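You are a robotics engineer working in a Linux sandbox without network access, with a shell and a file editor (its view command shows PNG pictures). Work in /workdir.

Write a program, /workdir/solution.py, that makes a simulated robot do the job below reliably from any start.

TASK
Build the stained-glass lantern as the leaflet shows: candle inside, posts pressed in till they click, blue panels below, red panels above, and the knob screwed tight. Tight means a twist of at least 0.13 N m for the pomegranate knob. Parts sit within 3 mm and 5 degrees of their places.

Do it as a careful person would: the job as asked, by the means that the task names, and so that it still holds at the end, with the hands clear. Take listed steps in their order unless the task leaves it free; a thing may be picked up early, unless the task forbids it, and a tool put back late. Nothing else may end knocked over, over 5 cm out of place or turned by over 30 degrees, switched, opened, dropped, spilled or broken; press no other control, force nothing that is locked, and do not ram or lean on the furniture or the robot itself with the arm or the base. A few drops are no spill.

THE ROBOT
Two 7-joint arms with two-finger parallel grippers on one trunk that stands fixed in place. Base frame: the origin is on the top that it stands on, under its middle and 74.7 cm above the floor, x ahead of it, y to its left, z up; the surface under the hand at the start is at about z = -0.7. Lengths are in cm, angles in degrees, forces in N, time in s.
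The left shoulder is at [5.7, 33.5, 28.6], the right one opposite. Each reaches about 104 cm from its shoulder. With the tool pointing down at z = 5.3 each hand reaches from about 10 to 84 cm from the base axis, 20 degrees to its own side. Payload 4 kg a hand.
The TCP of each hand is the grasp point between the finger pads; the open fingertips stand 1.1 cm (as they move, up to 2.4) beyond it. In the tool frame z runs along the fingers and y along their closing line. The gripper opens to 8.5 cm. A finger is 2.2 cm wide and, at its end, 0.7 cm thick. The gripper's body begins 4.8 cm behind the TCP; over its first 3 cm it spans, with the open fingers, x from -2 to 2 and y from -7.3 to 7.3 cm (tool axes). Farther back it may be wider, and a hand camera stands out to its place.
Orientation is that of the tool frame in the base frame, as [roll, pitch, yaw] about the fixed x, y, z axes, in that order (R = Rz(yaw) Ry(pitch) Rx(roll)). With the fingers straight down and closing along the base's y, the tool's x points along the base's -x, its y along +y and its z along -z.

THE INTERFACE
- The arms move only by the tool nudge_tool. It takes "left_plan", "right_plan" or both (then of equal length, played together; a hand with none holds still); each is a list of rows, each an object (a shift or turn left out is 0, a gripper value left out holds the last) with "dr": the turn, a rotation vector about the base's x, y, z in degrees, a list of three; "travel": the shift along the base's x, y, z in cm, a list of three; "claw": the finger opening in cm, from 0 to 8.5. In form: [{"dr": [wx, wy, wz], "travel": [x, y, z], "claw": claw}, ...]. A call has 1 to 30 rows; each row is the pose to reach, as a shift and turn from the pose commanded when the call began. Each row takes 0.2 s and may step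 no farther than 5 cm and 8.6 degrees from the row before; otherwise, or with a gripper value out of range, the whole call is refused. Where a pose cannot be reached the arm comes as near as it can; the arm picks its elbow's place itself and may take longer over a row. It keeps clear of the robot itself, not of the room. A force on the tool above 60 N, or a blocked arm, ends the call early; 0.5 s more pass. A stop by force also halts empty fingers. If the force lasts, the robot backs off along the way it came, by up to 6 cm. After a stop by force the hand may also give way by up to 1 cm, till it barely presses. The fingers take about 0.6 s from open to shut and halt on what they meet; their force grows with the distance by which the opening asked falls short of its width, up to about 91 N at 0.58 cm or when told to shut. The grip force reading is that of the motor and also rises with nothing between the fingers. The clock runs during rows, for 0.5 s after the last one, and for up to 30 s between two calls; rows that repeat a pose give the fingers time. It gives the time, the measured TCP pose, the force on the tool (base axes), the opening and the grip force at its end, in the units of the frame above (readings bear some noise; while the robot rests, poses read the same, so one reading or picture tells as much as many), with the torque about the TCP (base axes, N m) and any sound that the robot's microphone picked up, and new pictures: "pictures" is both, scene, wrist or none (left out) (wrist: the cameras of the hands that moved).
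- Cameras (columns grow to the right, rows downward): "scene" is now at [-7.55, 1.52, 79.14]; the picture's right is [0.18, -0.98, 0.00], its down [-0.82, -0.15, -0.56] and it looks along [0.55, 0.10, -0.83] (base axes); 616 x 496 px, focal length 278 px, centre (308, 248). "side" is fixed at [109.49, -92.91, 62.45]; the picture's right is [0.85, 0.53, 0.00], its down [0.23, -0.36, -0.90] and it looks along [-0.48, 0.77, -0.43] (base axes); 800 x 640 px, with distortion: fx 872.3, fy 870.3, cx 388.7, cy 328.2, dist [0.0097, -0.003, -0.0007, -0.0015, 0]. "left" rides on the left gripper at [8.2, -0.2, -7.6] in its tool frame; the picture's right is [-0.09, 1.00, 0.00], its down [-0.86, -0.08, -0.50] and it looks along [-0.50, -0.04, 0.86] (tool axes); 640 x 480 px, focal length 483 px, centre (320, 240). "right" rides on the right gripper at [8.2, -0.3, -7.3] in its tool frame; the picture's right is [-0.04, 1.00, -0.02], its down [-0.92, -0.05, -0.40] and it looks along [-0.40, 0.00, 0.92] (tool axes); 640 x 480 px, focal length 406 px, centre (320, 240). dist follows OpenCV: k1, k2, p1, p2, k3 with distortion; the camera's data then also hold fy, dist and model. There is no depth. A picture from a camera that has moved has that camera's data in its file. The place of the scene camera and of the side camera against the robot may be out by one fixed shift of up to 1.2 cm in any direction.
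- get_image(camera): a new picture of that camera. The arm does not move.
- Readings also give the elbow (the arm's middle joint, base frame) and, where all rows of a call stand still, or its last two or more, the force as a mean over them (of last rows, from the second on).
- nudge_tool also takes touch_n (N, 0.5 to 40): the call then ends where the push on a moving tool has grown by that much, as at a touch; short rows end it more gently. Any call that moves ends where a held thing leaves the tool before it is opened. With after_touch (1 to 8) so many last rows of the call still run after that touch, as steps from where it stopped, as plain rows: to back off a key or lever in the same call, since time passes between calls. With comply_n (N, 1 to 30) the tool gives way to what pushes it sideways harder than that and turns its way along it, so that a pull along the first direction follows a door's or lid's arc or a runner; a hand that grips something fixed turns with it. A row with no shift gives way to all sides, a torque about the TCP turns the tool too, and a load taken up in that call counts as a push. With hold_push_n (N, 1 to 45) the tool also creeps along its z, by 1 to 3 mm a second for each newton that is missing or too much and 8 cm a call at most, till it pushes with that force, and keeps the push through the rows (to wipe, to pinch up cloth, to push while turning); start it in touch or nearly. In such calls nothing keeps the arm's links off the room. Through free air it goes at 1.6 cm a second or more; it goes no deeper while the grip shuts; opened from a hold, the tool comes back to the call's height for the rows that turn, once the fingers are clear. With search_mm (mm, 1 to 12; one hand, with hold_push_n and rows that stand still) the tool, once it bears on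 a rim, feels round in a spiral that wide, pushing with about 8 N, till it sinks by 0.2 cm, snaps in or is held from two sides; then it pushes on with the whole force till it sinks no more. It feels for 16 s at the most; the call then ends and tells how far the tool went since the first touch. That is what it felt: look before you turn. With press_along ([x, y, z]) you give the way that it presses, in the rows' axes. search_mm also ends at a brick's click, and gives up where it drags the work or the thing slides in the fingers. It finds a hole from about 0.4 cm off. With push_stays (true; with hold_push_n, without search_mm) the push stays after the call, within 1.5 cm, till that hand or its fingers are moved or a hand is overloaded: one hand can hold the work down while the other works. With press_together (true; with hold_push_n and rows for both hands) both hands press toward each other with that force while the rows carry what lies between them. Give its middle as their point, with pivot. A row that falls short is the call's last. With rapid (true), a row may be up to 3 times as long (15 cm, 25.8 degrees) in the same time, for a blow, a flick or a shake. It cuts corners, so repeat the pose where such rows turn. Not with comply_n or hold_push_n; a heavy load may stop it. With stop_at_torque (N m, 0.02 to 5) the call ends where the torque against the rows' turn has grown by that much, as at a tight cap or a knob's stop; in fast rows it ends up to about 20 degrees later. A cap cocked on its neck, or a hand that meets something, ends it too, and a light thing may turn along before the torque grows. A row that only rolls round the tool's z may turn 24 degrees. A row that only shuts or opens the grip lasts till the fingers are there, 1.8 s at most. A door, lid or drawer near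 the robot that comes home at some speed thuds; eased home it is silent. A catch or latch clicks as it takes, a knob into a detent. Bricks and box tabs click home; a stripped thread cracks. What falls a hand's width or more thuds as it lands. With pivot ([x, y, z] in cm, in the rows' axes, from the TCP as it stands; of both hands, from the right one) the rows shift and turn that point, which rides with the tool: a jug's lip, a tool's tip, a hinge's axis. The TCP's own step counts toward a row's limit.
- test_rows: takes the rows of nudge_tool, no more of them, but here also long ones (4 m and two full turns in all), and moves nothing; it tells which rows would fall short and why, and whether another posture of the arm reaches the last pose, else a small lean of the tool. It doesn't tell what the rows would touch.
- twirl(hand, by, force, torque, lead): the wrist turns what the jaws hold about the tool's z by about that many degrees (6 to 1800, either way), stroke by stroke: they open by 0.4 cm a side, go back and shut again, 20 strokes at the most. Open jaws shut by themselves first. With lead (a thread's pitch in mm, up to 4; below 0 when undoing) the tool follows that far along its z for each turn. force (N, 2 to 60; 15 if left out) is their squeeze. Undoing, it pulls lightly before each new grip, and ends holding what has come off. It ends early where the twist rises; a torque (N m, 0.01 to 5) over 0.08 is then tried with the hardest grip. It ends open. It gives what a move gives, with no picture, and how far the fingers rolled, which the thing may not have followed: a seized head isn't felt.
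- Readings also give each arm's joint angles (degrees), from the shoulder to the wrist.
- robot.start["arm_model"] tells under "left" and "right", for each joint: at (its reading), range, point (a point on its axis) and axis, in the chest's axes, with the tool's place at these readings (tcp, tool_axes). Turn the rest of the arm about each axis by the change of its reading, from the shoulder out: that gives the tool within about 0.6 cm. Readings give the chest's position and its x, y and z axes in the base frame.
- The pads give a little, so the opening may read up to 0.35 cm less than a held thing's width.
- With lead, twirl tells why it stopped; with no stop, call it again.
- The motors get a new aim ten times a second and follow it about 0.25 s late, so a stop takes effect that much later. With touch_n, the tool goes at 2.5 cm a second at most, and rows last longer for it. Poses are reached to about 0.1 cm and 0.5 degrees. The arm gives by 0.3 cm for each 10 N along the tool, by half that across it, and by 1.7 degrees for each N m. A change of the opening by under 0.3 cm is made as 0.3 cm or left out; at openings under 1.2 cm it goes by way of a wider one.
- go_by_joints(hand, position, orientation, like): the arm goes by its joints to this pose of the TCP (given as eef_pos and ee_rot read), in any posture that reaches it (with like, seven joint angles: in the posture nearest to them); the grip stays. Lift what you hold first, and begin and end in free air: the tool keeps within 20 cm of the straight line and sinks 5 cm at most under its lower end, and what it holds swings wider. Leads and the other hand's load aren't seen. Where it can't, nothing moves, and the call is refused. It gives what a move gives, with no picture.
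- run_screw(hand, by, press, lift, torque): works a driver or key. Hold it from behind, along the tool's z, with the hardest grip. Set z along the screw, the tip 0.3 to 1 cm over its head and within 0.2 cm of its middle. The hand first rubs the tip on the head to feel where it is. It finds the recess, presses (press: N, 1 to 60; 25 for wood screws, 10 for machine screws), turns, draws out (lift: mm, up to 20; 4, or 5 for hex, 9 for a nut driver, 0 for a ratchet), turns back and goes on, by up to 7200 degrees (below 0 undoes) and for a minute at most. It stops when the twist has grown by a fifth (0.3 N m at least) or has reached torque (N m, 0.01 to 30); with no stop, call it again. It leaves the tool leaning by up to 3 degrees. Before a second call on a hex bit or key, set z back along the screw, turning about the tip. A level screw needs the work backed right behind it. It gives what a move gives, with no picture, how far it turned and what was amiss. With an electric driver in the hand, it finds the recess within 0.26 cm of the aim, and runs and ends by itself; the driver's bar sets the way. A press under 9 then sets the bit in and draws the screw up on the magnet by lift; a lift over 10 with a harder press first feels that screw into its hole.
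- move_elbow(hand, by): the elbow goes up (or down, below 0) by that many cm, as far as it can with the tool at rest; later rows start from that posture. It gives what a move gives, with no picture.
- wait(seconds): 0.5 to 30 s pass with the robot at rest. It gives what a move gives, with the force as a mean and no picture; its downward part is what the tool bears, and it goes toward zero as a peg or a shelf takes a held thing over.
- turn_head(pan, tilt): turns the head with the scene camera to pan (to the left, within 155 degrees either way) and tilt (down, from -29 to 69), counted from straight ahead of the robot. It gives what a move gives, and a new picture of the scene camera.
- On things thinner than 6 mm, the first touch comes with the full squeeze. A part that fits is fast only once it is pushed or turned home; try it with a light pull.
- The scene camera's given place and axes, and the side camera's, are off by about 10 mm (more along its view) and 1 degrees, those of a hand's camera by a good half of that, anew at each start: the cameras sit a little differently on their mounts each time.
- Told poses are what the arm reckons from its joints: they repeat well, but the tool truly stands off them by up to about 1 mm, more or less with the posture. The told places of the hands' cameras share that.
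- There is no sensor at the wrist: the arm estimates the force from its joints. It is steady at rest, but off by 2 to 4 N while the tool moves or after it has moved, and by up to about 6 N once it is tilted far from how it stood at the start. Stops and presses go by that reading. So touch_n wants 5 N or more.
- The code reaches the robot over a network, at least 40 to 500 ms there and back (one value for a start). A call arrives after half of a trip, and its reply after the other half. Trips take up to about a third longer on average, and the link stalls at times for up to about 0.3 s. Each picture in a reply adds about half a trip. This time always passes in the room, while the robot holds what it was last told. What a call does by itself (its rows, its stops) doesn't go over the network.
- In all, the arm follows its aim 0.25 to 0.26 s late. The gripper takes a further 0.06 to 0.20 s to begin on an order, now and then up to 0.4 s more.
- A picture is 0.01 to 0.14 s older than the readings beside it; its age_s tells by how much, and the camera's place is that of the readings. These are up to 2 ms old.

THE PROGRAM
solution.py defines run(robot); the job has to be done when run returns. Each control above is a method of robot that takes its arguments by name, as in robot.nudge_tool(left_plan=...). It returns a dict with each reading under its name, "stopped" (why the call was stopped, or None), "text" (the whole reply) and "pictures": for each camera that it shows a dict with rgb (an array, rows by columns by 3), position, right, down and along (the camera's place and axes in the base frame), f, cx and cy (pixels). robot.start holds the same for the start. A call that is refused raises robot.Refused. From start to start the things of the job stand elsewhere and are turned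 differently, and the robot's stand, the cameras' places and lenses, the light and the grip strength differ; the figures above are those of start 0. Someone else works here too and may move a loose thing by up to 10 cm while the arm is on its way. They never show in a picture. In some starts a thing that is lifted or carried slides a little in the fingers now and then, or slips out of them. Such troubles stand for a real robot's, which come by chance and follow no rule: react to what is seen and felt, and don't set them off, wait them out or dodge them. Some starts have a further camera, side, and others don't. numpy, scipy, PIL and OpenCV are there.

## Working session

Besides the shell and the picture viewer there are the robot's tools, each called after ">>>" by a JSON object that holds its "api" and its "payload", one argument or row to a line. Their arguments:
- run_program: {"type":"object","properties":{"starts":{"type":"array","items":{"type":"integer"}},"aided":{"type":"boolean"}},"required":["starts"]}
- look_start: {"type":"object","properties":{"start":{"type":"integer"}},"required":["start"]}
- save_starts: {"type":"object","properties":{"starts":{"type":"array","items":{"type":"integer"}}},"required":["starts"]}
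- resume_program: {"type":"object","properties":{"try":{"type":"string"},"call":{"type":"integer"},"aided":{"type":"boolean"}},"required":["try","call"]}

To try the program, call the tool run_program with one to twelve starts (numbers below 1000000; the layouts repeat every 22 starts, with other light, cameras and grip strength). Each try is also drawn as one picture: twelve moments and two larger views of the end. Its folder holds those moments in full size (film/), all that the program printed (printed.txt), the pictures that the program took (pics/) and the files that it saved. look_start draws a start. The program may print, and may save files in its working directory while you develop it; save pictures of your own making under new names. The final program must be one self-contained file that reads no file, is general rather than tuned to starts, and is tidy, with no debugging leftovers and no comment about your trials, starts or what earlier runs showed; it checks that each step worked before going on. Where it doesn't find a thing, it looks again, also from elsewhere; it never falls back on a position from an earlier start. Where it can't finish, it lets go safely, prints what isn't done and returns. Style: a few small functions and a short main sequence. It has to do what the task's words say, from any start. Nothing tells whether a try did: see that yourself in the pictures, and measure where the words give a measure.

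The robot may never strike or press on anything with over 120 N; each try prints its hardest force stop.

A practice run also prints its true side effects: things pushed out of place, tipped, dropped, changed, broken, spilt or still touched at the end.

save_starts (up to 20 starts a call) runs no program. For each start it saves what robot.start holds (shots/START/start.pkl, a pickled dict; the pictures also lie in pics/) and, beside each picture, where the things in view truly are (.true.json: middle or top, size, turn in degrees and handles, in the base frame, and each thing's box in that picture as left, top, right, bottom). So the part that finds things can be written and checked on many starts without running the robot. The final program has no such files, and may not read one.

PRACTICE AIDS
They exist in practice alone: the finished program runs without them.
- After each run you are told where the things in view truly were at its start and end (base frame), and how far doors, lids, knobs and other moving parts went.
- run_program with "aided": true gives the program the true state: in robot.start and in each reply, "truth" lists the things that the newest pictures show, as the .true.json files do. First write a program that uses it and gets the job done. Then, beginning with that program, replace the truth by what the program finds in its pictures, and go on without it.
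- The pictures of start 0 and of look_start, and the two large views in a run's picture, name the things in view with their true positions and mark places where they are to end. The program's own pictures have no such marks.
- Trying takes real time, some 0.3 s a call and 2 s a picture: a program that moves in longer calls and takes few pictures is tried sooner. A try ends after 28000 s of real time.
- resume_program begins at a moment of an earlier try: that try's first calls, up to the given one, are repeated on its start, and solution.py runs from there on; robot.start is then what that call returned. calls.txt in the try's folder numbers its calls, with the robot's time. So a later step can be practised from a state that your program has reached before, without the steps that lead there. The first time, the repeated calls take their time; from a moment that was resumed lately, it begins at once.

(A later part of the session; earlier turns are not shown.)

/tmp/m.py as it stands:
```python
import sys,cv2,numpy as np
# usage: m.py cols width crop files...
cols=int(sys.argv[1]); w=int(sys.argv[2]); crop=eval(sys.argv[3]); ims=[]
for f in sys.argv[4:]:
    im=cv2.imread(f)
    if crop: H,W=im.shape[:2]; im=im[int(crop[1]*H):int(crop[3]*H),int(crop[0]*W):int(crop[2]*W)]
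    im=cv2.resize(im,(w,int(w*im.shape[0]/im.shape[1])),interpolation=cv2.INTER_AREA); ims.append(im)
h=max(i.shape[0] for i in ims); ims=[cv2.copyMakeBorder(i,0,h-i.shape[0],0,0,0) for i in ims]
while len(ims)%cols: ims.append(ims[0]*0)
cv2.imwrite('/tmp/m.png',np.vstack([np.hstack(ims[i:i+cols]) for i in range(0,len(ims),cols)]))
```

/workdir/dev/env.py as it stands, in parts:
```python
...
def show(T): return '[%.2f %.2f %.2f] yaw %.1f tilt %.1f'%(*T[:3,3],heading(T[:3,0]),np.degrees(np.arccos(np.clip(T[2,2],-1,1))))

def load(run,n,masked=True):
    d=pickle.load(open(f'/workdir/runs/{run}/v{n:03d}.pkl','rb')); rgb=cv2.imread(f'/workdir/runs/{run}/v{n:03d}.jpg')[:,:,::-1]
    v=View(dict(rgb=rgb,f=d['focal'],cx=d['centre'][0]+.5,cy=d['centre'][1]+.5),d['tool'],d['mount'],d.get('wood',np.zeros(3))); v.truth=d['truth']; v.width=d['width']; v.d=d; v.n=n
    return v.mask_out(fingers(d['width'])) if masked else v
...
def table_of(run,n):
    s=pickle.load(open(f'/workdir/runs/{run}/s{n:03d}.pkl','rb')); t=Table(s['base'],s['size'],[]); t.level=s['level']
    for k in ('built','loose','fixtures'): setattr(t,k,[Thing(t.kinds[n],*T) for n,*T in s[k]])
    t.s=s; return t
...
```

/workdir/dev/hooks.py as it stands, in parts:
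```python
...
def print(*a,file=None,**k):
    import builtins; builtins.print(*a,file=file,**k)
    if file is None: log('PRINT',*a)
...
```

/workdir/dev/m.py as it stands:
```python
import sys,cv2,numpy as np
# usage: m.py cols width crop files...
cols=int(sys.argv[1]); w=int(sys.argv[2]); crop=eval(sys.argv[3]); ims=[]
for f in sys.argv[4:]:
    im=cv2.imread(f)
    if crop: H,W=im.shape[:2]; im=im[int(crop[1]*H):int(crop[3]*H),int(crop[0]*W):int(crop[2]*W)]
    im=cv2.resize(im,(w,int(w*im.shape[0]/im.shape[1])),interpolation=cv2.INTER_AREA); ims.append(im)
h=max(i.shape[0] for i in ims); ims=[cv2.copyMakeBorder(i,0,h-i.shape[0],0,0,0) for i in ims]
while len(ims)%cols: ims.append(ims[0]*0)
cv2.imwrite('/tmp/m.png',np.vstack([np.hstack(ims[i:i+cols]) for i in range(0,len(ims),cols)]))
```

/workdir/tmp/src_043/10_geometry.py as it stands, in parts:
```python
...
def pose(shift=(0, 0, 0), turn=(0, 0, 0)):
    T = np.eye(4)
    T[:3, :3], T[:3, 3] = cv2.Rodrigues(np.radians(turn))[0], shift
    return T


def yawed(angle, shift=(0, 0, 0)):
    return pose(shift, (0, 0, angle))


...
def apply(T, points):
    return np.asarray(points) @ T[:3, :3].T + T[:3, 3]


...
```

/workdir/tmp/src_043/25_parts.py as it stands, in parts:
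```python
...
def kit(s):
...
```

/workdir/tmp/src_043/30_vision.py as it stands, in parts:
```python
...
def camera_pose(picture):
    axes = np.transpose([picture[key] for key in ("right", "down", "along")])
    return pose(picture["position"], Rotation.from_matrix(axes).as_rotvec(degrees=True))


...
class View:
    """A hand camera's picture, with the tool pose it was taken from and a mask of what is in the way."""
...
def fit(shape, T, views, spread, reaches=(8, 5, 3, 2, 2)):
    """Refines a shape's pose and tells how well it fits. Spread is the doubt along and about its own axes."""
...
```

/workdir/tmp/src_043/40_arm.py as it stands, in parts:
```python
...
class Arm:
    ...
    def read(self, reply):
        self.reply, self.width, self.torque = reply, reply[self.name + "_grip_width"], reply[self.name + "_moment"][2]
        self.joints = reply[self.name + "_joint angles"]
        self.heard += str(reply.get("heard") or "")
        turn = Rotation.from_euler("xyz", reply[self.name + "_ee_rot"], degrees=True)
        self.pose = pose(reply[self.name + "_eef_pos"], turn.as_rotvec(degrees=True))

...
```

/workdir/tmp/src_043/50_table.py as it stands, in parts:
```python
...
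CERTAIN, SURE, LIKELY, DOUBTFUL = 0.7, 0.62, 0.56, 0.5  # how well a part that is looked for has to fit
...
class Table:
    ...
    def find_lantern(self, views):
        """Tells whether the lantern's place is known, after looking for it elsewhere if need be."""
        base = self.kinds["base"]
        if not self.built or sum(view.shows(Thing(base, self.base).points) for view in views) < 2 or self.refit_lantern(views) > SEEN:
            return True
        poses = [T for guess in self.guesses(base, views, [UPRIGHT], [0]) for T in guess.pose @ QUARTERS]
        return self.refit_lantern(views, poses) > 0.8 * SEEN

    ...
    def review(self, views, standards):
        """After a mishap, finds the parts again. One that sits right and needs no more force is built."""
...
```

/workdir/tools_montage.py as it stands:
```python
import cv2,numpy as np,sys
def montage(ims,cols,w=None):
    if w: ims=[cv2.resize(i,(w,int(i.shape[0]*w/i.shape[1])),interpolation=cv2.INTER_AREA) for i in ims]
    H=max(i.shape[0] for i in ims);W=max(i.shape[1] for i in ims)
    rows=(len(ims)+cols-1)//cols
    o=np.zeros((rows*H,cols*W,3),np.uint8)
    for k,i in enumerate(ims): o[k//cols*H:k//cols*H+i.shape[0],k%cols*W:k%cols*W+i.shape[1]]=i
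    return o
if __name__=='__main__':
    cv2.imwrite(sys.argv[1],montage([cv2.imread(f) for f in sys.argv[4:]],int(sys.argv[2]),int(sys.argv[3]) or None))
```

View /workdir/runs/043_start301/film.png

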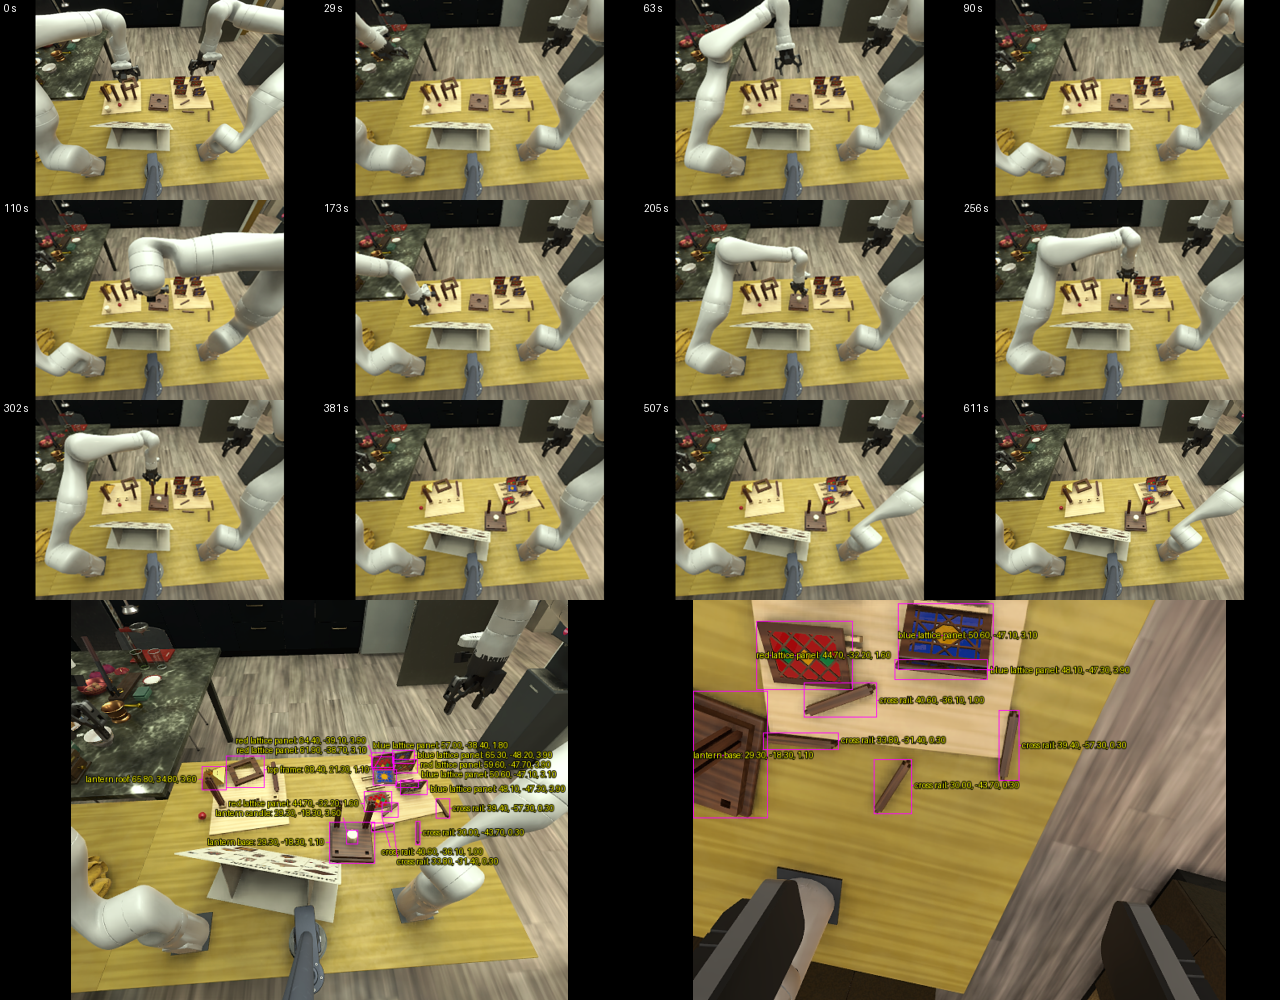

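```bash
cd /workdir; sed -n '118,176p' runs/043_start301/calls.txt | paste - - - ; ls runs/043_start301/pics | grep png | tail -52 | head -20 | tr '\n' ' '; nproc; free -g; dmesg 2>/dev/null | tail -5; cat /sys/fs/cgroup/memory.max /sys/fs/cgroup/memory.events /sys/fs/cgroup/memory.peak 2>/dev/null; python dev/m.py 4 420 None $(ls runs/043_start301/pics/*.png | tail -46 | head -12)
```

```text
118 262.4 s get_image	119 266.8 s nudge_tool	120 267.0 s get_image
121 269.8 s nudge_tool	122 270.0 s get_image	123 274.5 s nudge_tool
124 277.8 s nudge_tool	125 279.3 s nudge_tool	126 280.4 s nudge_tool
127 282.1 s nudge_tool	128 287.3 s nudge_tool	129 288.6 s nudge_tool
130 288.8 s get_image	131 290.2 s nudge_tool	132 290.4 s get_image
133 292.2 s nudge_tool	134 295.9 s nudge_tool	135 298.6 s nudge_tool
136 302.4 s nudge_tool	137 307.3 s nudge_tool	138 308.6 s nudge_tool
139 310.5 s nudge_tool	140 313.5 s nudge_tool	141 313.8 s get_image
142 316.6 s nudge_tool	143 316.8 s get_image	144 320.7 s nudge_tool
145 320.9 s get_image	146 323.8 s nudge_tool	147 324.0 s get_image
148 328.6 s nudge_tool	149 331.8 s nudge_tool	150 333.8 s nudge_tool
151 334.9 s nudge_tool	152 336.6 s nudge_tool	153 342.3 s nudge_tool
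154 343.6 s nudge_tool	155 343.8 s get_image	156 345.2 s nudge_tool
157 345.4 s get_image	158 347.9 s nudge_tool	159 353.4 s nudge_tool
160 357.3 s nudge_tool	161 359.4 s nudge_tool	162 361.5 s nudge_tool
163 364.4 s nudge_tool	164 366.8 s go_by_joints	165 371.4 s nudge_tool
166 373.9 s nudge_tool	167 375.4 s nudge_tool	168 377.3 s nudge_tool
169 381.2 s nudge_tool	170 382.5 s nudge_tool	171 384.2 s nudge_tool
172 386.1 s nudge_tool	173 388.7 s nudge_tool	174 388.9 s get_image
175 390.9 s nudge_tool	176 391.1 s get_image	
115_left.png 118_left.png 120_left.png 129_left.png 131_left.png 141_left.png 143_left.png 145_left.png 148_left.png 157_left.png 159_left.png 169_left.png 171_left.png 174_left.png 176_left.png 185_left.png 187_left.png 206_right.png 208_right.png 210_right.png 2
               total        used        free      shared  buff/cache   available
Mem:               3           0           3           0           0           3
Swap:              0           0           0
```

View /tmp/m.png

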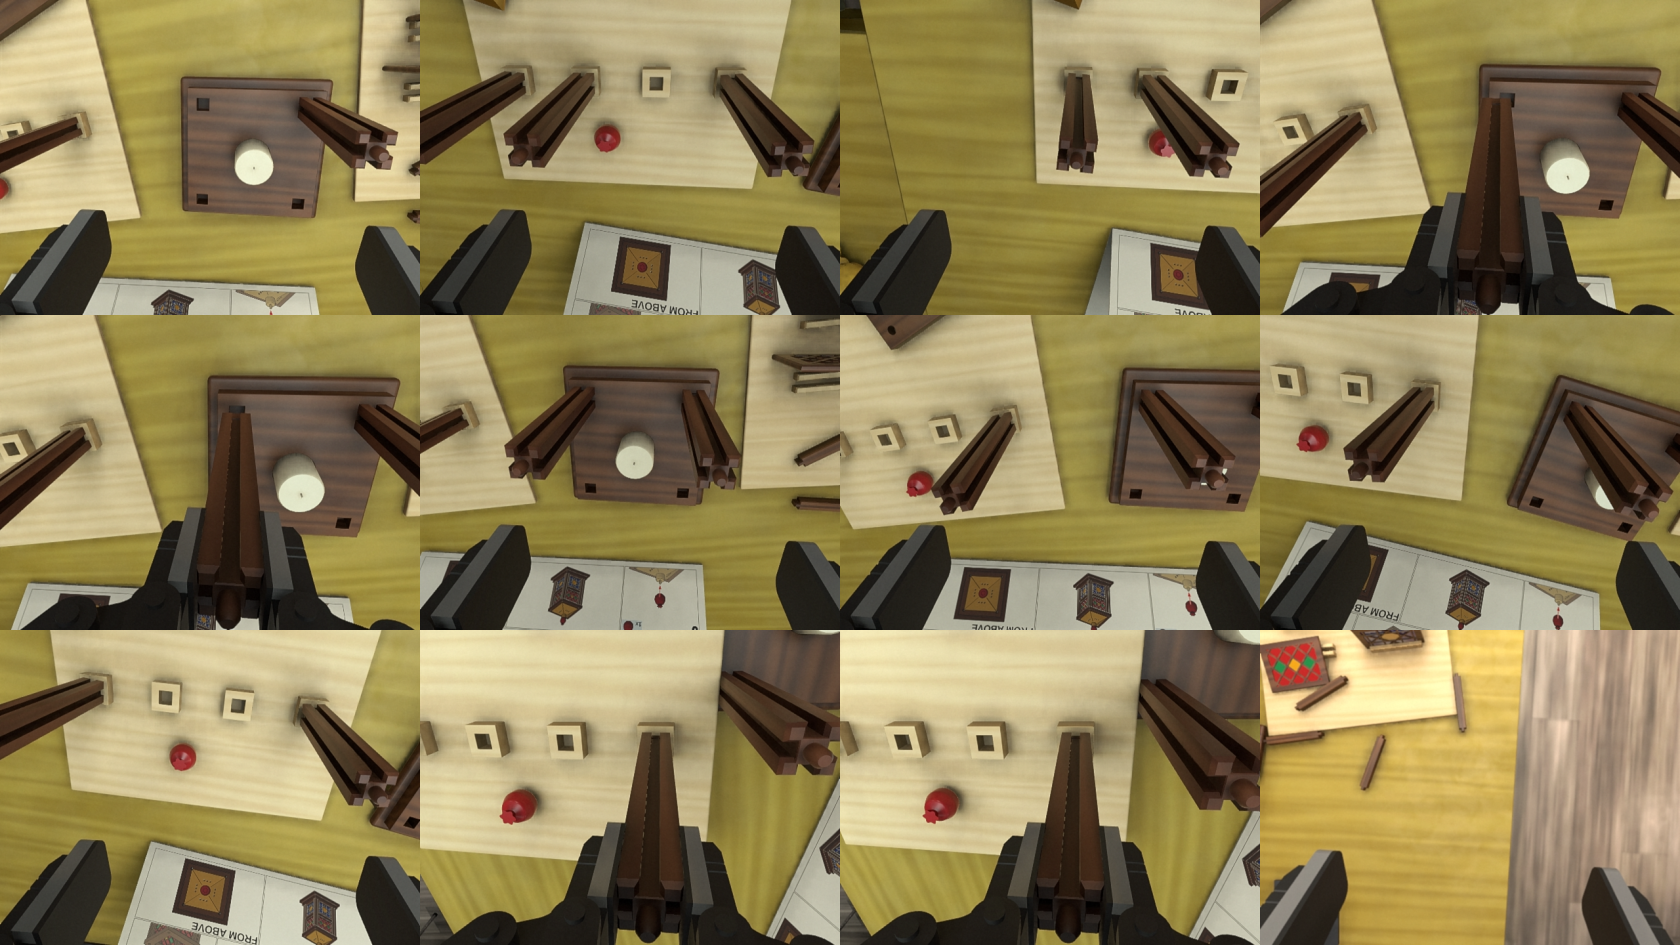

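```bash
cd /workdir; cat src/30_vision.py src/35_find.py; cat > solution.py <<'EOF'
import cv2
def run(robot):
    def say(t,r): print(t,r['left_eef_pos'],r['left_ee_rot'],'F',r['left_wrist_force'],'M',r['left_moment'],r['left_grip_width'],r['stopped'])
    def pic(n): cv2.imwrite(n+'.jpg',robot.get_image(camera='left')['pictures']['left']['rgb'][:,:,::-1])
    def mv(*rows,**k): return robot.nudge_tool(left_plan=[dict(travel=list(r)) for r in rows],**k)
    say('start',robot.start); pic('a0')
    say('lift',mv((0,0,.83),(0,0,1.67),(0,0,2.5),(0,0,2.5),(0,0,2.5))); pic('a1')
    say('lift',mv((0,0,.83),(0,0,1.67),(0,0,2.5),(0,0,2.5),(0,0,2.5))); pic('a2')
EOF
```

```text
# ---------------------------------------------------------------- edge fitting

def camera_pose(picture):
    axes = np.transpose([picture[key] for key in ("right", "down", "along")])
    return pose(picture["position"], Rotation.from_matrix(axes).as_rotvec(degrees=True))


def sample(image, pixels):
    return cv2.remap(image, pixels.astype("f4"), None, cv2.INTER_LINEAR)


class View:
    """A hand camera's picture, with the tool pose it was taken from and a mask of what is in the way."""

    def __init__(self, picture, tool, mount, wood):
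        self.tool, self.mount, self.wood = tool, mount, wood
        self.focal, self.centre = picture["f"], np.array([picture["cx"], picture["cy"]]) - 0.5
        self.image = cv2.GaussianBlur(picture["rgb"].astype("f4"), (0, 0), 0.8)
        self.mask_out([])

    @property
    def camera(self):
        return self.tool @ self.mount

    def pixels(self, to_camera, points):
        q = apply(to_camera, points)
        return q[..., :2] / np.maximum(q[..., 2:], 0.3) * self.focal + self.centre

    def mask_out(self, pieces):
        """Hides convex pieces that are given in the tool frame."""
        mask = np.ones(self.image.shape[:2], "f4")
        for piece in pieces:
            cv2.fillConvexPoly(mask, cv2.convexHull(self.pixels(inv(self.mount), piece).astype("i4")), 0)
        self.mask = cv2.erode(mask, np.ones((9, 9)), borderValue=0)
        return self

    def colours(self, points):
        """The picture's colours at a grid of points, and which of them it shows."""
        pixels = self.pixels(inv(self.camera), points)
        return sample(self.image, pixels), sample(self.mask, pixels)

    def shows(self, points):
        return self.colours(points[None])[1].mean() > 0.6


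def match_edges(shape, view, to_camera, reach):
    """Pairs each visible edge point with the picture's edge across it: points, pixels, normals, sharpness, weights."""
    eye = inv(to_camera)[:3, 3]
    i = shape.visible(eye)
    i = i[sample(view.mask, view.pixels(to_camera, shape.points)[None])[0, i] > 0.9]
    if not len(i):
        return np.zeros((0, 3)), np.zeros((0, 2)), np.zeros((0, 2)), np.zeros(0), np.zeros(0)
    points = shape.points[i]
    pixels = view.pixels(to_camera, points)
    along = unit(view.pixels(to_camera, points + 0.01 * shape.along[i]) - pixels)
    across = along[:, ::-1] * [1, -1]
    offsets = np.arange(-reach - 1.5, reach + 1.6, 0.5)
    lines = pixels[:, None] + offsets[:, None] * across[:, None]
    colours = np.mean([sample(view.image, lines + k * along[:, None]) for k in (-1, 0, 1)], 0)
    steps = norm(colours[:, 4:] - colours[:, :-4], axis=2)
    before, at, after, offsets = steps[:, :-2], steps[:, 1:-1], steps[:, 2:], offsets[3:-3]
    contrast = at / (norm(colours[:, 3:-3], axis=2) + 40) * sample(view.mask, lines[:, 3:-3])
    weights = np.where((at >= before) & (at > after), contrast ** 2 / (contrast ** 2 + 0.06 ** 2), 0)
    best = np.arange(len(points)), (weights * np.exp(-0.5 * (offsets / reach) ** 2)).argmax(1)
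    peak = 0.25 * (before - after)[best] / np.minimum((before - 2 * at + after)[best], -1e-6)
    pixels += (offsets[best[1]] + peak.clip(-0.3, 0.3))[:, None] * across
    return points, pixels, across, shape.sharpness(eye)[i], weights[best]


def solve(terms, spread, reaches):
    """Finds the parameters q that lay shapes on the edges of views, and the share of edges that agree.

    A term is (shape, view, function from q and view to the shape's pose in that camera's frame).
    """
    spread = np.array(spread, float) + 1e-5
    q = np.zeros(len(spread))
    for reach in reaches:
        matches = [(view, place, *match_edges(shape, view, place(q, view), reach)) for shape, view, place in terms]
        if sum(len(match[-1]) for match in matches) < 8:
            return q, 0.0
        sharpness, strength = (np.concatenate([match[k] for match in matches]) for k in (-2, -1))

        def misses(q):
            return np.concatenate([((view.pixels(place(q, view), points) - pixels) * across).sum(1)
                                   for view, place, points, pixels, across, *_ in matches if len(points)])

        miss = misses(q)
        slopes = np.transpose([(misses(q + d) - miss) * 1e3 for d in np.diag(spread) * 1e-3])
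        step = np.zeros(len(q))
        for width in np.geomspace(reach, max(0.8, reach / 4), 8):
            weight = sharpness * strength / (1 + ((miss + slopes @ step) / width) ** 2) ** 2
            step = -np.linalg.solve(slopes.T * weight @ slopes + np.eye(len(q)), slopes.T * weight @ miss + q / spread)
        q = q + step * spread
    return q, np.average(strength * np.exp(-0.5 * ((miss + slopes @ step) / 0.8) ** 2), weights=sharpness)


def fit(shape, T, views, spread, reaches=(8, 5, 3, 2, 2)):
    """Refines a shape's pose and tells how well it fits. Spread is the doubt along and about its own axes."""
    def moved(q):
        return T @ pose(q[:3], q[3:])

    q, score = solve([(shape, view, lambda q, view: inv(view.camera) @ moved(q)) for view in views], spread, reaches)
    return moved(q), score


# ---------------------------------------------------------------- finding things

CELL = 0.15
# What a part's tint should be: weights for red, green and blue, and the least that they add up to.
COLOURS = {"candle": ((0, 0, 1), 0.35), "knob": ((1, -1, 0), 0.3), "rail": ((1, -2, 1), 0),
           "blue panel": ((-1, 0, 1), 0.6), "red panel": ((-1, 1, 0), 0.5)}


def level_grid(views, z):
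    """Points in a level plane under the cameras."""
    eyes = np.array([view.camera[:3, 3] for view in views])
    (x0, y0, _), (x1, y1, _) = eyes.min(0) - 22, eyes.max(0) + 22
    x, y = np.mgrid[x0:x1:CELL, y0:y1:CELL]
    return np.dstack([x, y, np.full(x.shape, z)])


def evidence(views, grid):
    """What the views agree on in a level plane: edges (as vectors of twice their angle) and dark spots."""
    edges, lightest, count = 0, 0, 0.3
    for view in views:
        colours, shown = view.colours(grid)
        (dx, dy), light = np.gradient(colours, axis=(0, 1)), norm(colours, axis=2) + 40
        edge = ((dx + 1j * dy) ** 2).sum(2) / light ** 2
        edges, count = edges + shown * edge / (abs(edge) + 0.03 ** 2), count + shown
        lightest = np.maximum(lightest, light * shown)
    darkness = 1 - lightest / (cv2.blur(lightest, (35, 35)) + 1)
    return np.array([edges.real / count, edges.imag / count, np.tanh(3 * darkness)]) * (count > 2)


def candidates(shape, rest, views, yaws, count, dark=0):
    """The poses, turned and shifted from the resting pose, at which the shape's main outline shows best."""
    i = shape.visible(apply(inv(rest), 1000 * UP))
    points, along = apply(rest, shape.points[i]), shape.along[i] @ rest[:3, :3].T
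    level = max((abs(points[:, 2] - z) < 0.15 for z in sorted(points[:, 2])), key=sum)
    grid = level_grid(views, points[level, 2].mean())
    points, along = points[level] @ [1, 1j, 0] / CELL, along[level] @ [1, 1j, 0]
    fields, half, scores = evidence(views, grid), int(abs(points).max()) + 3, []
    for turn in np.exp(1j * np.radians(yaws)):
        cells, edge = (points * turn).round() + half * (1 + 1j), -(along * turn) ** 2
        templates = (np.histogram2d(cells.real, cells.imag, range(2 * half + 2), weights=weights)[0] / len(edge)
                     for weights in (edge.real, edge.imag, dark * abs(edge)))
        score = sum(cv2.filter2D(field, -1, template) for field, template in zip(fields, templates))
        scores.append(cv2.GaussianBlur(score, (0, 0), 0.7))
    best, which = np.max(scores, 0), np.argmax(scores, 0)
    peaks = np.argwhere((best == cv2.dilate(best, np.ones((13, 13)))) & (best > 0.15))
    peaks = sorted(map(tuple, peaks), key=lambda cell: -best[cell])[:count]
    return [yawed(yaws[which[cell]], grid[cell] * [1, 1, 0]) @ rest for cell in peaks]


def slip(held, views):
    """How a part has moved in the hand that took the views (slid down, a post swung, the roof spun), and how well that fits."""
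    still, shape = copy(views[-1]), joined([(held.kind.shape, held.pose)])
    still.image = np.mean([view.image for view in views], 0)
    spread = (0, 0, .02, 0, 0, 0) if "panel" in held.kind.name else (.03, .003, .03, .05, .15, .05)
    fits = [fit(shape, raised(still.tool, -d), [still], spread) for d in np.arange(-0.25, 2.1, 0.25)]
    pivot = {"post": pose(UP, (90, 0, 0)), "roof": held.pose}.get(held.kind.name)
    for angle in () if pivot is None else np.arange(-12, 12.1, 1.5):
        T, score = fit(shape, still.tool @ pivot @ yawed(angle) @ inv(pivot), [still], spread)
        fits.append((T, score - 0.06))
    T, score = max(fits, key=last)
    return inv(still.tool) @ T, score


def seen_in_hand(holder, views):
    """Where the other hand's views show a held part, which may have slid and swung between the pads, and how well."""
    held, hand, pivot, fits = holder.held, Shape(fingers(holder.width)), pose(UP), []
    for x, z, angle in product((0, -0.6, 0.6), (0, -0.6, 0.6, 1.2), range(-42, 43, 3)):
        T = pose((x, 0, z)) @ pivot @ pose(turn=(0, angle, 0)) @ inv(pivot) @ held.pose
        T, score = fit(held.kind.shape.behind([(hand, inv(T))]), holder.pose @ T, views, (.2, .2, .2, 1, 1, 1))
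        fits.append((T, score + 0.04 * near(T, holder.pose @ held.pose, 0.3, 2)))
    return max(fits, key=last)


def squared(before, T):
    """A held part's pose T as the pads centre and square it; along them and about their axis it is free."""
    shift, turn = change(np.eye(4), T @ inv(before))
    return pose(shift * [1, 0, 1], turn * [0, 1, 0]) @ before


def tints(views, points):
    """The logarithms of red, green and blue that the views show at these points, less those of the base's wood."""
    shown = [np.log(colours[mask > 0.9] + 10) - view.wood for view in views for colours, mask in [view.colours(points[None])]]
    return np.vstack(shown + [np.zeros(3)])


def off_colour(part, views):
    """How far a part's colour is from what it should be."""
    name, points = part.kind.name, (part.points + part.middle) / 2
    if name not in COLOURS or "panel" in name and not part.fallen:
        return 0
    weights, least = COLOURS[name]
    if "panel" in name:  # the panes beside its middle stand out from the middle one
        points, middle = (apply(part.pose, list(product(xs, [0], (-0.3, 0, 0.3)))) for xs in ((-2.4, -2, 2, 2.4), (-0.3, 0.3)))
        least += np.median(tints(views, middle) @ weights)
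    if name == "candle":  # its sides take on the colour of the ground
        points[:, 2] = part.points[:, 2].max()
    return max(0, least - np.median(tints(views, points) @ weights))


def allowance(part):
    """A standing candle is as pale as the boards and a lying panel as brown as the table. A rail is upright in case of doubt."""
    if part.fallen:
        return {"rail": -0.06, "blue panel": 0.1, "red panel": 0.1}.get(part.kind.name, 0)
    return 0.1 * (part.kind.name == "candle")


def redness(part, views):
    """Above zero for a red panel and below for a blue one. If it stands its colour tells, else the panes that fitted."""
    if part.fallen:
        return 1 if part.kind.name == "red panel" else -1
    glass = apply(part.pose, list(product(np.linspace(-3.3, 3.3, 24), [0], np.linspace(-1.5, 2.2, 12))))
    views = sorted((view for view in views if view.shows(glass)),
                   key=lambda view: abs(unit((view.camera - part.pose)[:3, 3]) @ part.pose[:3, 1]))
    red, green, blue = tints(views[-2:], glass).T
    return np.percentile(red - green, 75) + np.percentile(red - blue, 15) - 0.07
```

>>> {"api": "resume_program", "payload": {
  "try": "043_start301",
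  "call": 151
}}

```text
start 301: the program ran to its end; ended at 339 s after 5 calls; force stops 0; side effects: lantern post0 is still touched; picture: runs/044_start301/film.png
truly, at the start (base frame, cm): lantern base middle [46.9, -8.5, 1.1], turned 79.0 degrees; lantern candle middle [43.5, 30.2, 3.0], turned 73.0 degrees; blue lattice panel middle [49.2, -41.6, 3.9], turned -95.0 degrees; red lattice panel middle [60.2, -42.5, 3.9], turned -95.0 degrees; cross rail middle [43.9, -29.0, 1.0], turned -66.0 degrees; blue lattice panel middle [65.8, -43.0, 3.9], turned -95.0 degrees; red lattice panel middle [63.4, -27.9, 3.9], turned -99.0 degrees; cross rail middle [35.6, -29.5, 0.3], turned -101.0 degrees; blue lattice panel middle [57.1, -29.0, 3.9], turned -92.0 degrees; red lattice panel middle [52.5, -26.8, 3.9], turned -100.0 degrees; cross rail middle [30.0, -43.7, 0.3], turned -20.0 degrees; blue lattice panel middle [52.4, -42.1, 3.9], turned -83.0 degrees; red lattice panel middle [66.9, -29.5, 3.9], turned -95.0 degrees; cross rail middle [39.2, -50.2, 0.3], turned 166.0 degrees; top frame middle [69.8, 15.3, 1.1], turned 108.0 degrees; lantern roof middle [66.0, 34.1, 3.7], turned 70.0 degrees
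truly, at the end (base frame, cm): lantern base middle [46.9, -8.5, 1.1], turned 79.0 degrees; lantern candle middle [46.9, -8.5, 3.6], turned 96.0 degrees; blue lattice panel middle [49.2, -41.6, 3.9], turned -95.0 degrees; red lattice panel middle [60.2, -42.5, 3.9], turned -95.0 degrees; cross rail middle [43.9, -29.0, 1.0], turned -66.0 degrees; blue lattice panel middle [65.8, -43.0, 3.9], turned -95.0 degrees; red lattice panel middle [63.4, -27.9, 3.9], turned -99.0 degrees; cross rail middle [35.6, -29.5, 0.3], turned -101.0 degrees; blue lattice panel middle [57.1, -29.0, 3.9], turned -92.0 degrees; red lattice panel middle [52.5, -26.8, 3.9], turned -100.0 degrees; cross rail middle [30.0, -43.7, 0.3], turned -20.0 degrees; blue lattice panel middle [52.4, -42.1, 3.9], turned -83.0 degrees; red lattice panel middle [66.9, -29.5, 3.9], turned -95.0 degrees; cross rail middle [39.2, -50.2, 0.3], turned 166.0 degrees; top frame middle [69.0, 16.3, 3.6], turned 114.0 degrees; lantern roof middle [63.8, 34.9, 4.5], turned 75.0 degrees
start [52.96, 10.09, 16.39] [-179.9, 0.0, 4.2] F [-0.8, 0.7, -0.2] M [-0.23, -0.09, -0.04] 1.95 None
lift [52.91, 9.99, 18.82] [179.9, 0.0, 4.4] F [-2.1, -0.6, -4.4] M [-0.63, -0.27, -0.08] 1.95 None
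lift [52.91, 9.99, 21.32] [179.7, -0.1, 4.4] F [-1.6, -1.1, -3.8] M [-0.63, 0.08, -0.03] 1.95 None
```

```bash
cd /workdir; python dev/m.py 3 560 None runs/044_start301/a?.jpg; cut -c1-120 runs/041_start128/log.txt | head -16
```

```text
338  774 ADVANCE blue panel [-31  20 -14  65   4  95  28] [ 51  42  20  70 -14  70 -31]
339  780     r  {} [71.69, -17.86, 15.32] F [-1.4, 0.5, 0.0] M -0.13 w 8.52 0.1 
341  783     r  {} [62.82, -17.98, 16.05] F [-0.9, 1.1, 0.8] M -0.2 w 8.52 0.0 
342  784   fit inspect 0.71 d[0.05 0.02 0.12] r[ 0.2 -0.1  0.2] [0.71 0.7  0.7 ]
342  785   plan right blue panel SEAT grasp [0.00 0.00 4.00] y180.0 t0.0 open 2.5 from [68.73 -17.85 3.54] y-89.2 t4.8 t
343  789     r  {} [69.38, -17.8, 12.51] F [-1.0, -0.2, -0.4] M -0.24 w 2.48 0.1 
344  792     r  {'touch_n': 7} [69.07, -17.86, 7.54] F [-2.1, 1.3, 0.3] M -0.06 w 2.48 0.0 
345  794     r  {} [69.07, -17.86, 7.55] F [-2.1, 1.2, 0.6] M 0.03 w 0.48 52.3 
346  795     r  {} [69.07, -17.86, 7.55] F [-2.1, 1.3, 0.6] M 0.02 w 0.48 51.6 
347  798     r  {} [68.46, -17.88, 7.6] F [-1.0, 0.5, 0.2] M -0.19 w 0.48 51.8 
348  800     r  {} [68.46, -17.87, 10.08] F [-1.6, 0.7, -1.4] M -0.37 w 0.48 51.8 
349  809     r  {} [44.52, 2.27, 27.2] F [-1.1, 0.7, -0.7] M -0.06 w 0.48 51.2 
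350  811     r  {} [45.19, 3.15, 27.38] F [-1.9, -0.3, -0.8] M -0.08 w 0.48 51.5 
351  811      true in hand [ 0.   -0.02 -0.59] tilt 0
352  813     r  {} [44.52, 2.23, 25.77] F [-1.1, 0.8, -0.9] M 0.0 w 0.48 51.9 
353  814      true in hand [ 0.03  0.01 -0.59] tilt 0
```

View /tmp/m.png

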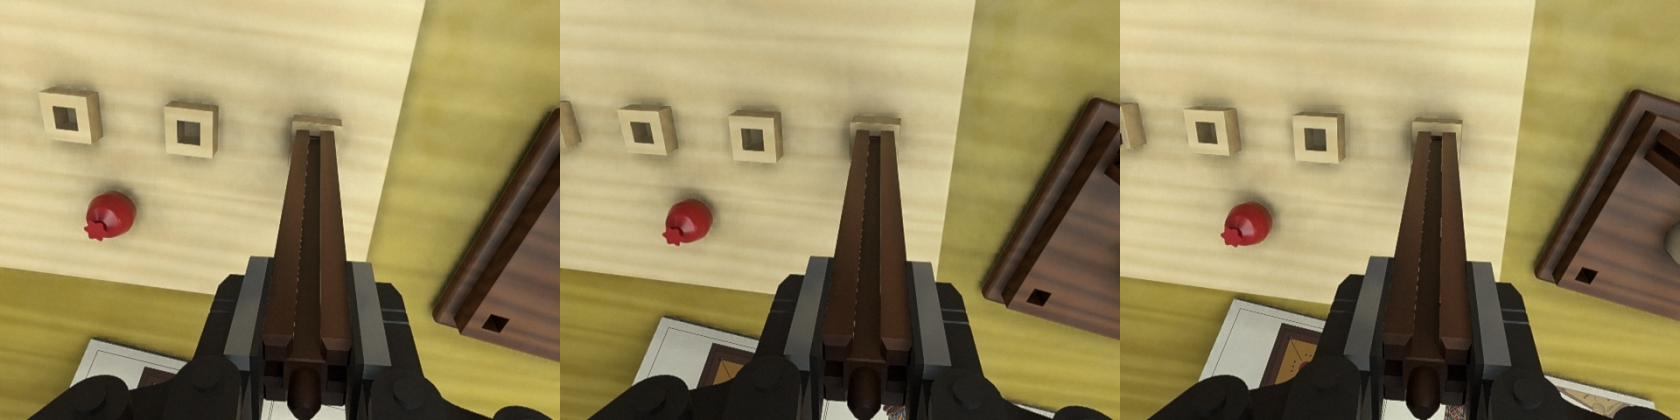

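```bash
cd /workdir; export OMP_NUM_THREADS=1 OPENBLAS_NUM_THREADS=1; cat runs/043_start301/pics/174_left.json | head -c 600; echo; cat > dev/raw.py <<'EOF'
import json
def raw(run,name):
    d=json.load(open(f'/workdir/runs/{run}/pics/{name}.json')); d['rgb']=cv2.imread(f'/workdir/runs/{run}/pics/{name}.png')[:,:,::-1]
    return View(d,camera_pose(d),np.eye(4),np.zeros(3))
EOF
cat > tmp/r301.py <<'EOF'
exec(open('dev/env.py').read()); exec(open('dev/raw.py').read())
V=[raw('043_start301',n) for n in ('174_left','176_left')]
for s in (1.0,1.02,1.04):
    K=kit(s); r=[]
    for yaw,dx,dy in product(range(-6,13,2),(-.4,0,.4),(-.4,0,.4)):
        T=yawed(yaw,(52.96+dx,10.09+dy,-.3))@pose((3.3*s,9.9*s,0)); r.append(fit(K['post board'].shape,T,V,(1,1,.5,.5,.5,2),(12,8,5,3,2)))
    T,sc=max(r,key=last); print(s,'board',show(T),sc, apply(T,[-3.3*s,-9.9*s,0]))
    r=[fit(K['post'].shape,yawed(4,(52.96+dx,10.09+dy,.4)),V,(.5,.5,.5,1,1,5)) for dx,dy in product((-.3,0,.3),repeat=2)]
    T,sc=max(r,key=last); print('post',show(T),sc)
EOF
python tmp/r301.py; cat > solution.py <<'EOF'
import cv2
def run(robot):
    def say(t,r): print(t,r['left_eef_pos'],r['left_ee_rot'],'F',r['left_wrist_force'],'M',r['left_moment'],r['left_grip_width'],r['stopped'])
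    def pic(n): cv2.imwrite(n+'.jpg',robot.get_image(camera='left')['pictures']['left']['rgb'][:,:,::-1])
    def mv(*rows,**k): return robot.nudge_tool(left_plan=[dict(travel=list(r[:3]),dr=list(r[3:] or (0,0,0))) for r in rows],**k)
    say('start',robot.start); pic('a0')
    say('twist',mv(*[(0,0,0,0,0,-3)]*3)); pic('a1')
    say('lift',mv((0,0,.83),(0,0,1.67),(0,0,2.5),(0,0,2.5),(0,0,2.5))); pic('a2')
EOF
```

```text
{"position": [61.49, 3.95, 31.76], "right": [0.0817, -0.9936, -0.0773], "down": [-0.8829, -0.1082, 0.4569], "along": [-0.4623, 0.0309, -0.8861], "f": 469.1, "cx": 320.0, "cy": 240.0, "age_s": 0.031}
1.0 board [56.56 19.71 0.02] yaw -0.6 tilt 0.7 0.4440659853509259 [53.145  9.851  0.076]
post [53.39 10.21 0.38] yaw 7.5 tilt 0.6 0.3854776967022965
1.02 board [56.94 19.99 0.05] yaw -0.7 tilt 0.4 0.46272479070138517 [53.448  9.934  0.1  ]
post [53.39 9.78 0.74] yaw 2.1 tilt 0.7 0.3603465205159727
1.04 board [57.41 20.26 0.11] yaw -0.9 tilt 0.6 0.5176443589401555 [53.819 10.018  0.139]
post [53.41 10.31 0.67] yaw 2.4 tilt 0.6 0.36916595946159525
```

>>> {"api": "resume_program", "payload": {
  "try": "043_start301",
  "call": 151
}}

```text
start 301: the program ran to its end; ended at 339 s after 5 calls; force stops 0; side effects: lantern post0 is still touched; picture: runs/045_start301/film.png
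truly, at the start (base frame, cm): lantern base middle [46.9, -8.5, 1.1], turned 79.0 degrees; lantern candle middle [43.5, 30.2, 3.0], turned 73.0 degrees; blue lattice panel middle [49.2, -41.6, 3.9], turned -95.0 degrees; red lattice panel middle [60.2, -42.5, 3.9], turned -95.0 degrees; cross rail middle [43.9, -29.0, 1.0], turned -66.0 degrees; blue lattice panel middle [65.8, -43.0, 3.9], turned -95.0 degrees; red lattice panel middle [63.4, -27.9, 3.9], turned -99.0 degrees; cross rail middle [35.6, -29.5, 0.3], turned -101.0 degrees; blue lattice panel middle [57.1, -29.0, 3.9], turned -92.0 degrees; red lattice panel middle [52.5, -26.8, 3.9], turned -100.0 degrees; cross rail middle [30.0, -43.7, 0.3], turned -20.0 degrees; blue lattice panel middle [52.4, -42.1, 3.9], turned -83.0 degrees; red lattice panel middle [66.9, -29.5, 3.9], turned -95.0 degrees; cross rail middle [39.2, -50.2, 0.3], turned 166.0 degrees; top frame middle [69.8, 15.3, 1.1], turned 108.0 degrees; lantern roof middle [66.0, 34.1, 3.7], turned 70.0 degrees
truly, at the end (base frame, cm): lantern base middle [46.9, -8.5, 1.1], turned 79.0 degrees; lantern candle middle [46.9, -8.5, 3.6], turned 96.0 degrees; blue lattice panel middle [49.2, -41.6, 3.9], turned -95.0 degrees; red lattice panel middle [60.2, -42.5, 3.9], turned -95.0 degrees; cross rail middle [43.9, -29.0, 1.0], turned -66.0 degrees; blue lattice panel middle [65.8, -43.0, 3.9], turned -95.0 degrees; red lattice panel middle [63.4, -27.9, 3.9], turned -99.0 degrees; cross rail middle [35.6, -29.5, 0.3], turned -101.0 degrees; blue lattice panel middle [57.1, -29.0, 3.9], turned -92.0 degrees; red lattice panel middle [52.5, -26.8, 3.9], turned -100.0 degrees; cross rail middle [30.0, -43.7, 0.3], turned -20.0 degrees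; blue lattice panel middle [52.4, -42.1, 3.9], turned -83.0 degrees; red lattice panel middle [66.9, -29.5, 3.9], turned -95.0 degrees; cross rail middle [39.2, -50.2, 0.3], turned 166.0 degrees; top frame middle [69.8, 15.3, 1.1], turned 108.0 degrees; lantern roof middle [66.0, 34.1, 3.7], turned 70.0 degrees
start [52.96, 10.09, 16.39] [-179.9, 0.0, 4.2] F [-0.8, 0.7, -0.2] M [-0.23, -0.09, -0.04] 1.95 None
twist [52.98, 10.09, 16.39] [-179.9, -0.1, 1.7] F [-0.9, 0.9, -1.0] M [-0.2, -0.17, 0.0] 1.95 None
lift [52.9, 10.07, 18.85] [-179.9, -0.1, 1.7] F [-0.4, 0.8, 0.0] M [-0.14, -0.04, -0.05] 1.95 None
```

```bash
cd /workdir; export OMP_NUM_THREADS=1 OPENBLAS_NUM_THREADS=1; sed -n '1,96p' src/20_shapes.py; ls -la --time-style=full-iso runs/043_start30*/calls.txt runs/043_start301/pics/000_left.png runs/043_start301/pics/{187_left,229_right,245_right,252_left,275_left,280_left,289_left}.png runs/043_start301/film.png runs/043_start30?/pics/000_left.png | cut -c30-; cat > tmp/mem.py <<'EOF'
import resource
exec(open('dev/env.py').read())
def mem(t): print(t,resource.getrusage(resource.RUSAGE_SELF).ru_maxrss//1024,'MB','%.0f'%(time.time()-t0),flush=True)
t0=time.time(); mem('import')
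t=table_of('039_start128',338); mem('table')
V=[load('039_start128',n) for n in [675, 677, 679, 681, 683, 685, 687, 689, 691, 693, 695, 697, 702, 704, 706, 708, 710, 716, 722, 724, 726, 728, 730, 732, 734, 736, 738, 740, 742, 744, 749, 751, 753]]; mem('views')
t.find_lantern(V); mem('lantern')
t.review(V,(CERTAIN, LIKELY, DOUBTFUL)); mem('review')
EOF
timeout 550 python tmp/mem.py
```

```text
# ---------------------------------------------------------------- shapes

def rect(a, b, z, x=0, y=0):
    return np.array([(x + i * a, y + j * b, z) for i, j in CORNERS], float)


def box(a, b, bottom, top, x=0, y=0):
    return np.r_[rect(a, b, bottom, x, y), rect(a, b, top, x, y)]


def slat(a, b, c):
    """A box about the origin whose four edges along x are bevelled."""
    return np.r_[box(a, b, 0.13 - c, c - 0.13), box(a, b - 0.1, -c, c)]


def ring(radius, z, x=0, y=0, n=24):
    a = np.arange(n) * 2 * np.pi / n
    return np.c_[x + radius * np.cos(a), y + radius * np.sin(a), np.full(n, z)]


def lathe(*profile, n=24):
    return np.vstack([ring(radius, z, n=n) for radius, z in profile])


class Shape:
    """A union of convex pieces, with points along its edges and along outlines drawn on its faces.

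    Sunken outlines, such as panes behind a lattice, show only when they are seen face-on.
    """

    def __init__(self, pieces, outlines=(), step=0.3, sunken=False):
        self.pieces, self.outlines, self.step, self.planes, edges = pieces, () if sunken else outlines, step, [], []
        for piece in pieces:
            hull = ConvexHull(piece)
            self.planes.append(np.unique(hull.equations.round(5), axis=0))
            for (i, k), j in np.ndenumerate(hull.neighbors):
                n1, n2 = hull.equations[[i, j], :3]
                if i < j and n1 @ n2 < 0.999:
                    edges.append((*piece[np.delete(hull.simplices[i], k)], n1, n2))
        for line in outlines:
            normal = unit(np.cross(line[1] - line[0], line[2] - line[1]))
            edges += [(a, b, normal, 0 * UP) for a, b in zip(line, np.roll(line, 1, 0))]
        rows = []
        for a, b, n1, n2 in edges:
            n, along = max(round(norm(b - a) / step), min(3, int(norm(b - a) / 0.3) + 1)), unit(b - a)
            rows += [(a + (b - a) * (i + 0.5) / n, along, n1, n2) for i in range(n)]
        p, along, n1, n2 = np.transpose(rows, (1, 0, 2))
        keep = np.minimum(self.distance(p + .01 * n1 - .003 * n2), self.distance(p + .01 * n2 - .003 * n1)) > 0
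        keep |= ~n2.any(1)
        self.points, self.along, self.n1, self.n2 = p[keep], along[keep], n1[keep], n2[keep]
        self.sunken = sunken & ~self.n2.any(1)

    @cached_property
    def skin(self):
        """Points scattered densely over the surface."""
        faces = np.vstack([piece[ConvexHull(piece).simplices] for piece in self.pieces])
        areas = norm(np.cross(faces[:, 1] - faces[:, 0], faces[:, 2] - faces[:, 0]), axis=1) / 2
        faces = faces.repeat(np.ceil(30 * areas).astype(int), 0)
        return (np.random.default_rng(0).dirichlet([1, 1, 1], len(faces))[:, :, None] * faces).sum(1)

    def resized(self, factor):
        shape = copy(self)
        shape.points, shape.skin = self.points * factor, self.skin * factor
        shape.pieces, shape.outlines = ([line * factor for line in lines] for lines in (self.pieces, self.outlines))
        shape.planes = [planes * [1, 1, 1, factor] for planes in self.planes]
        return shape

    def distance(self, points):
        return np.min([(h[:, :3] @ points.T + h[:, 3:]).max(0) for h in self.planes], 0)

    def hides(self, points, eye):
        """Which of the points lie behind the shape as seen from the eye."""
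        hidden, rays = np.zeros(len(points), bool), eye - points
        starts = points + 0.03 * unit(rays)
        for h in self.planes:
            slope = h[:, :3] @ rays.T + 1e-12
            t = -(h[:, :3] @ starts.T + h[:, 3:] + 1e-3) / slope
            hidden |= np.where(slope < 0, t, 0).max(0).clip(0) < np.where(slope > 0, t, 1).min(0).clip(None, 1)
        return hidden

    def behind(self, others):
        """This shape as partly hidden by (shape, pose) pairs."""
        screened = copy(self)
        screened.planes = self.planes + [planes @ inv(T) for shape, T in others for planes in shape.planes]
        return screened

    def sharpness(self, eye):
        """How surely each edge point shows: fully on a silhouette, less on a crease, where it depends on the light."""
        rays = unit(eye - self.points)
        front1, front2 = ((rays * n).sum(1) > 0.72 * self.sunken for n in (self.n1, self.n2))
        return (front1 ^ front2) + 0.3 * (front1 & front2 & ((self.n1 * self.n2).sum(1) < 0.75))

    def visible(self, eye):
        i = np.flatnonzero(self.sharpness(eye))
        return i[~self.hides(self.points[i] + 0.25 * self.sunken[i, None] * self.n1[i], eye)]

599 1970-01-01 00:00:00.000000000 +0000 runs/043_start300/calls.txt
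611 1970-01-01 00:00:00.000000000 +0000 runs/043_start300/pics/000_left.png
780 1970-01-01 00:00:00.000000000 +0000 runs/043_start301/calls.txt
552 1970-01-01 00:00:00.000000000 +0000 runs/043_start301/film.png
333 1970-01-01 00:00:00.000000000 +0000 runs/043_start301/pics/000_left.png
333 1970-01-01 00:00:00.000000000 +0000 runs/043_start301/pics/000_left.png
879 1970-01-01 00:00:00.000000000 +0000 runs/043_start301/pics/187_left.png
151 1970-01-01 00:00:00.000000000 +0000 runs/043_start301/pics/229_right.png
079 1970-01-01 00:00:00.000000000 +0000 runs/043_start301/pics/245_right.png
778 1970-01-01 00:00:00.000000000 +0000 runs/043_start301/pics/252_left.png
769 1970-01-01 00:00:00.000000000 +0000 runs/043_start301/pics/275_left.png
780 1970-01-01 00:00:00.000000000 +0000 runs/043_start301/pics/280_left.png
305 1970-01-01 00:00:00.000000000 +0000 runs/043_start301/pics/289_left.png
028 1970-01-01 00:00:00.000000000 +0000 runs/043_start302/calls.txt
814 1970-01-01 00:00:00.000000000 +0000 runs/043_start302/pics/000_left.png
811 1970-01-01 00:00:00.000000000 +0000 runs/043_start303/calls.txt
547 1970-01-01 00:00:00.000000000 +0000 runs/043_start303/pics/000_left.png
331 1970-01-01 00:00:00.000000000 +0000 runs/043_start304/calls.txt
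508 1970-01-01 00:00:00.000000000 +0000 runs/043_start304/pics/000_left.png
874 1970-01-01 00:00:00.000000000 +0000 runs/043_start305/calls.txt
941 1970-01-01 00:00:00.000000000 +0000 runs/043_start305/pics/000_left.png
865 1970-01-01 00:00:00.000000000 +0000 runs/043_start306/calls.txt
285 1970-01-01 00:00:00.000000000 +0000 runs/043_start306/pics/000_left.png
175 1970-01-01 00:00:00.000000000 +0000 runs/043_start307/calls.txt
960 1970-01-01 00:00:00.000000000 +0000 runs/043_start307/pics/000_left.png
177 1970-01-01 00:00:00.000000000 +0000 runs/043_start308/calls.txt
565 1970-01-01 00:00:00.000000000 +0000 runs/043_start308/pics/000_left.png
import 83 MB 0
table 105 MB 0
views 262 MB 0
lantern 1877 MB 188
review 1877 MB 454
```

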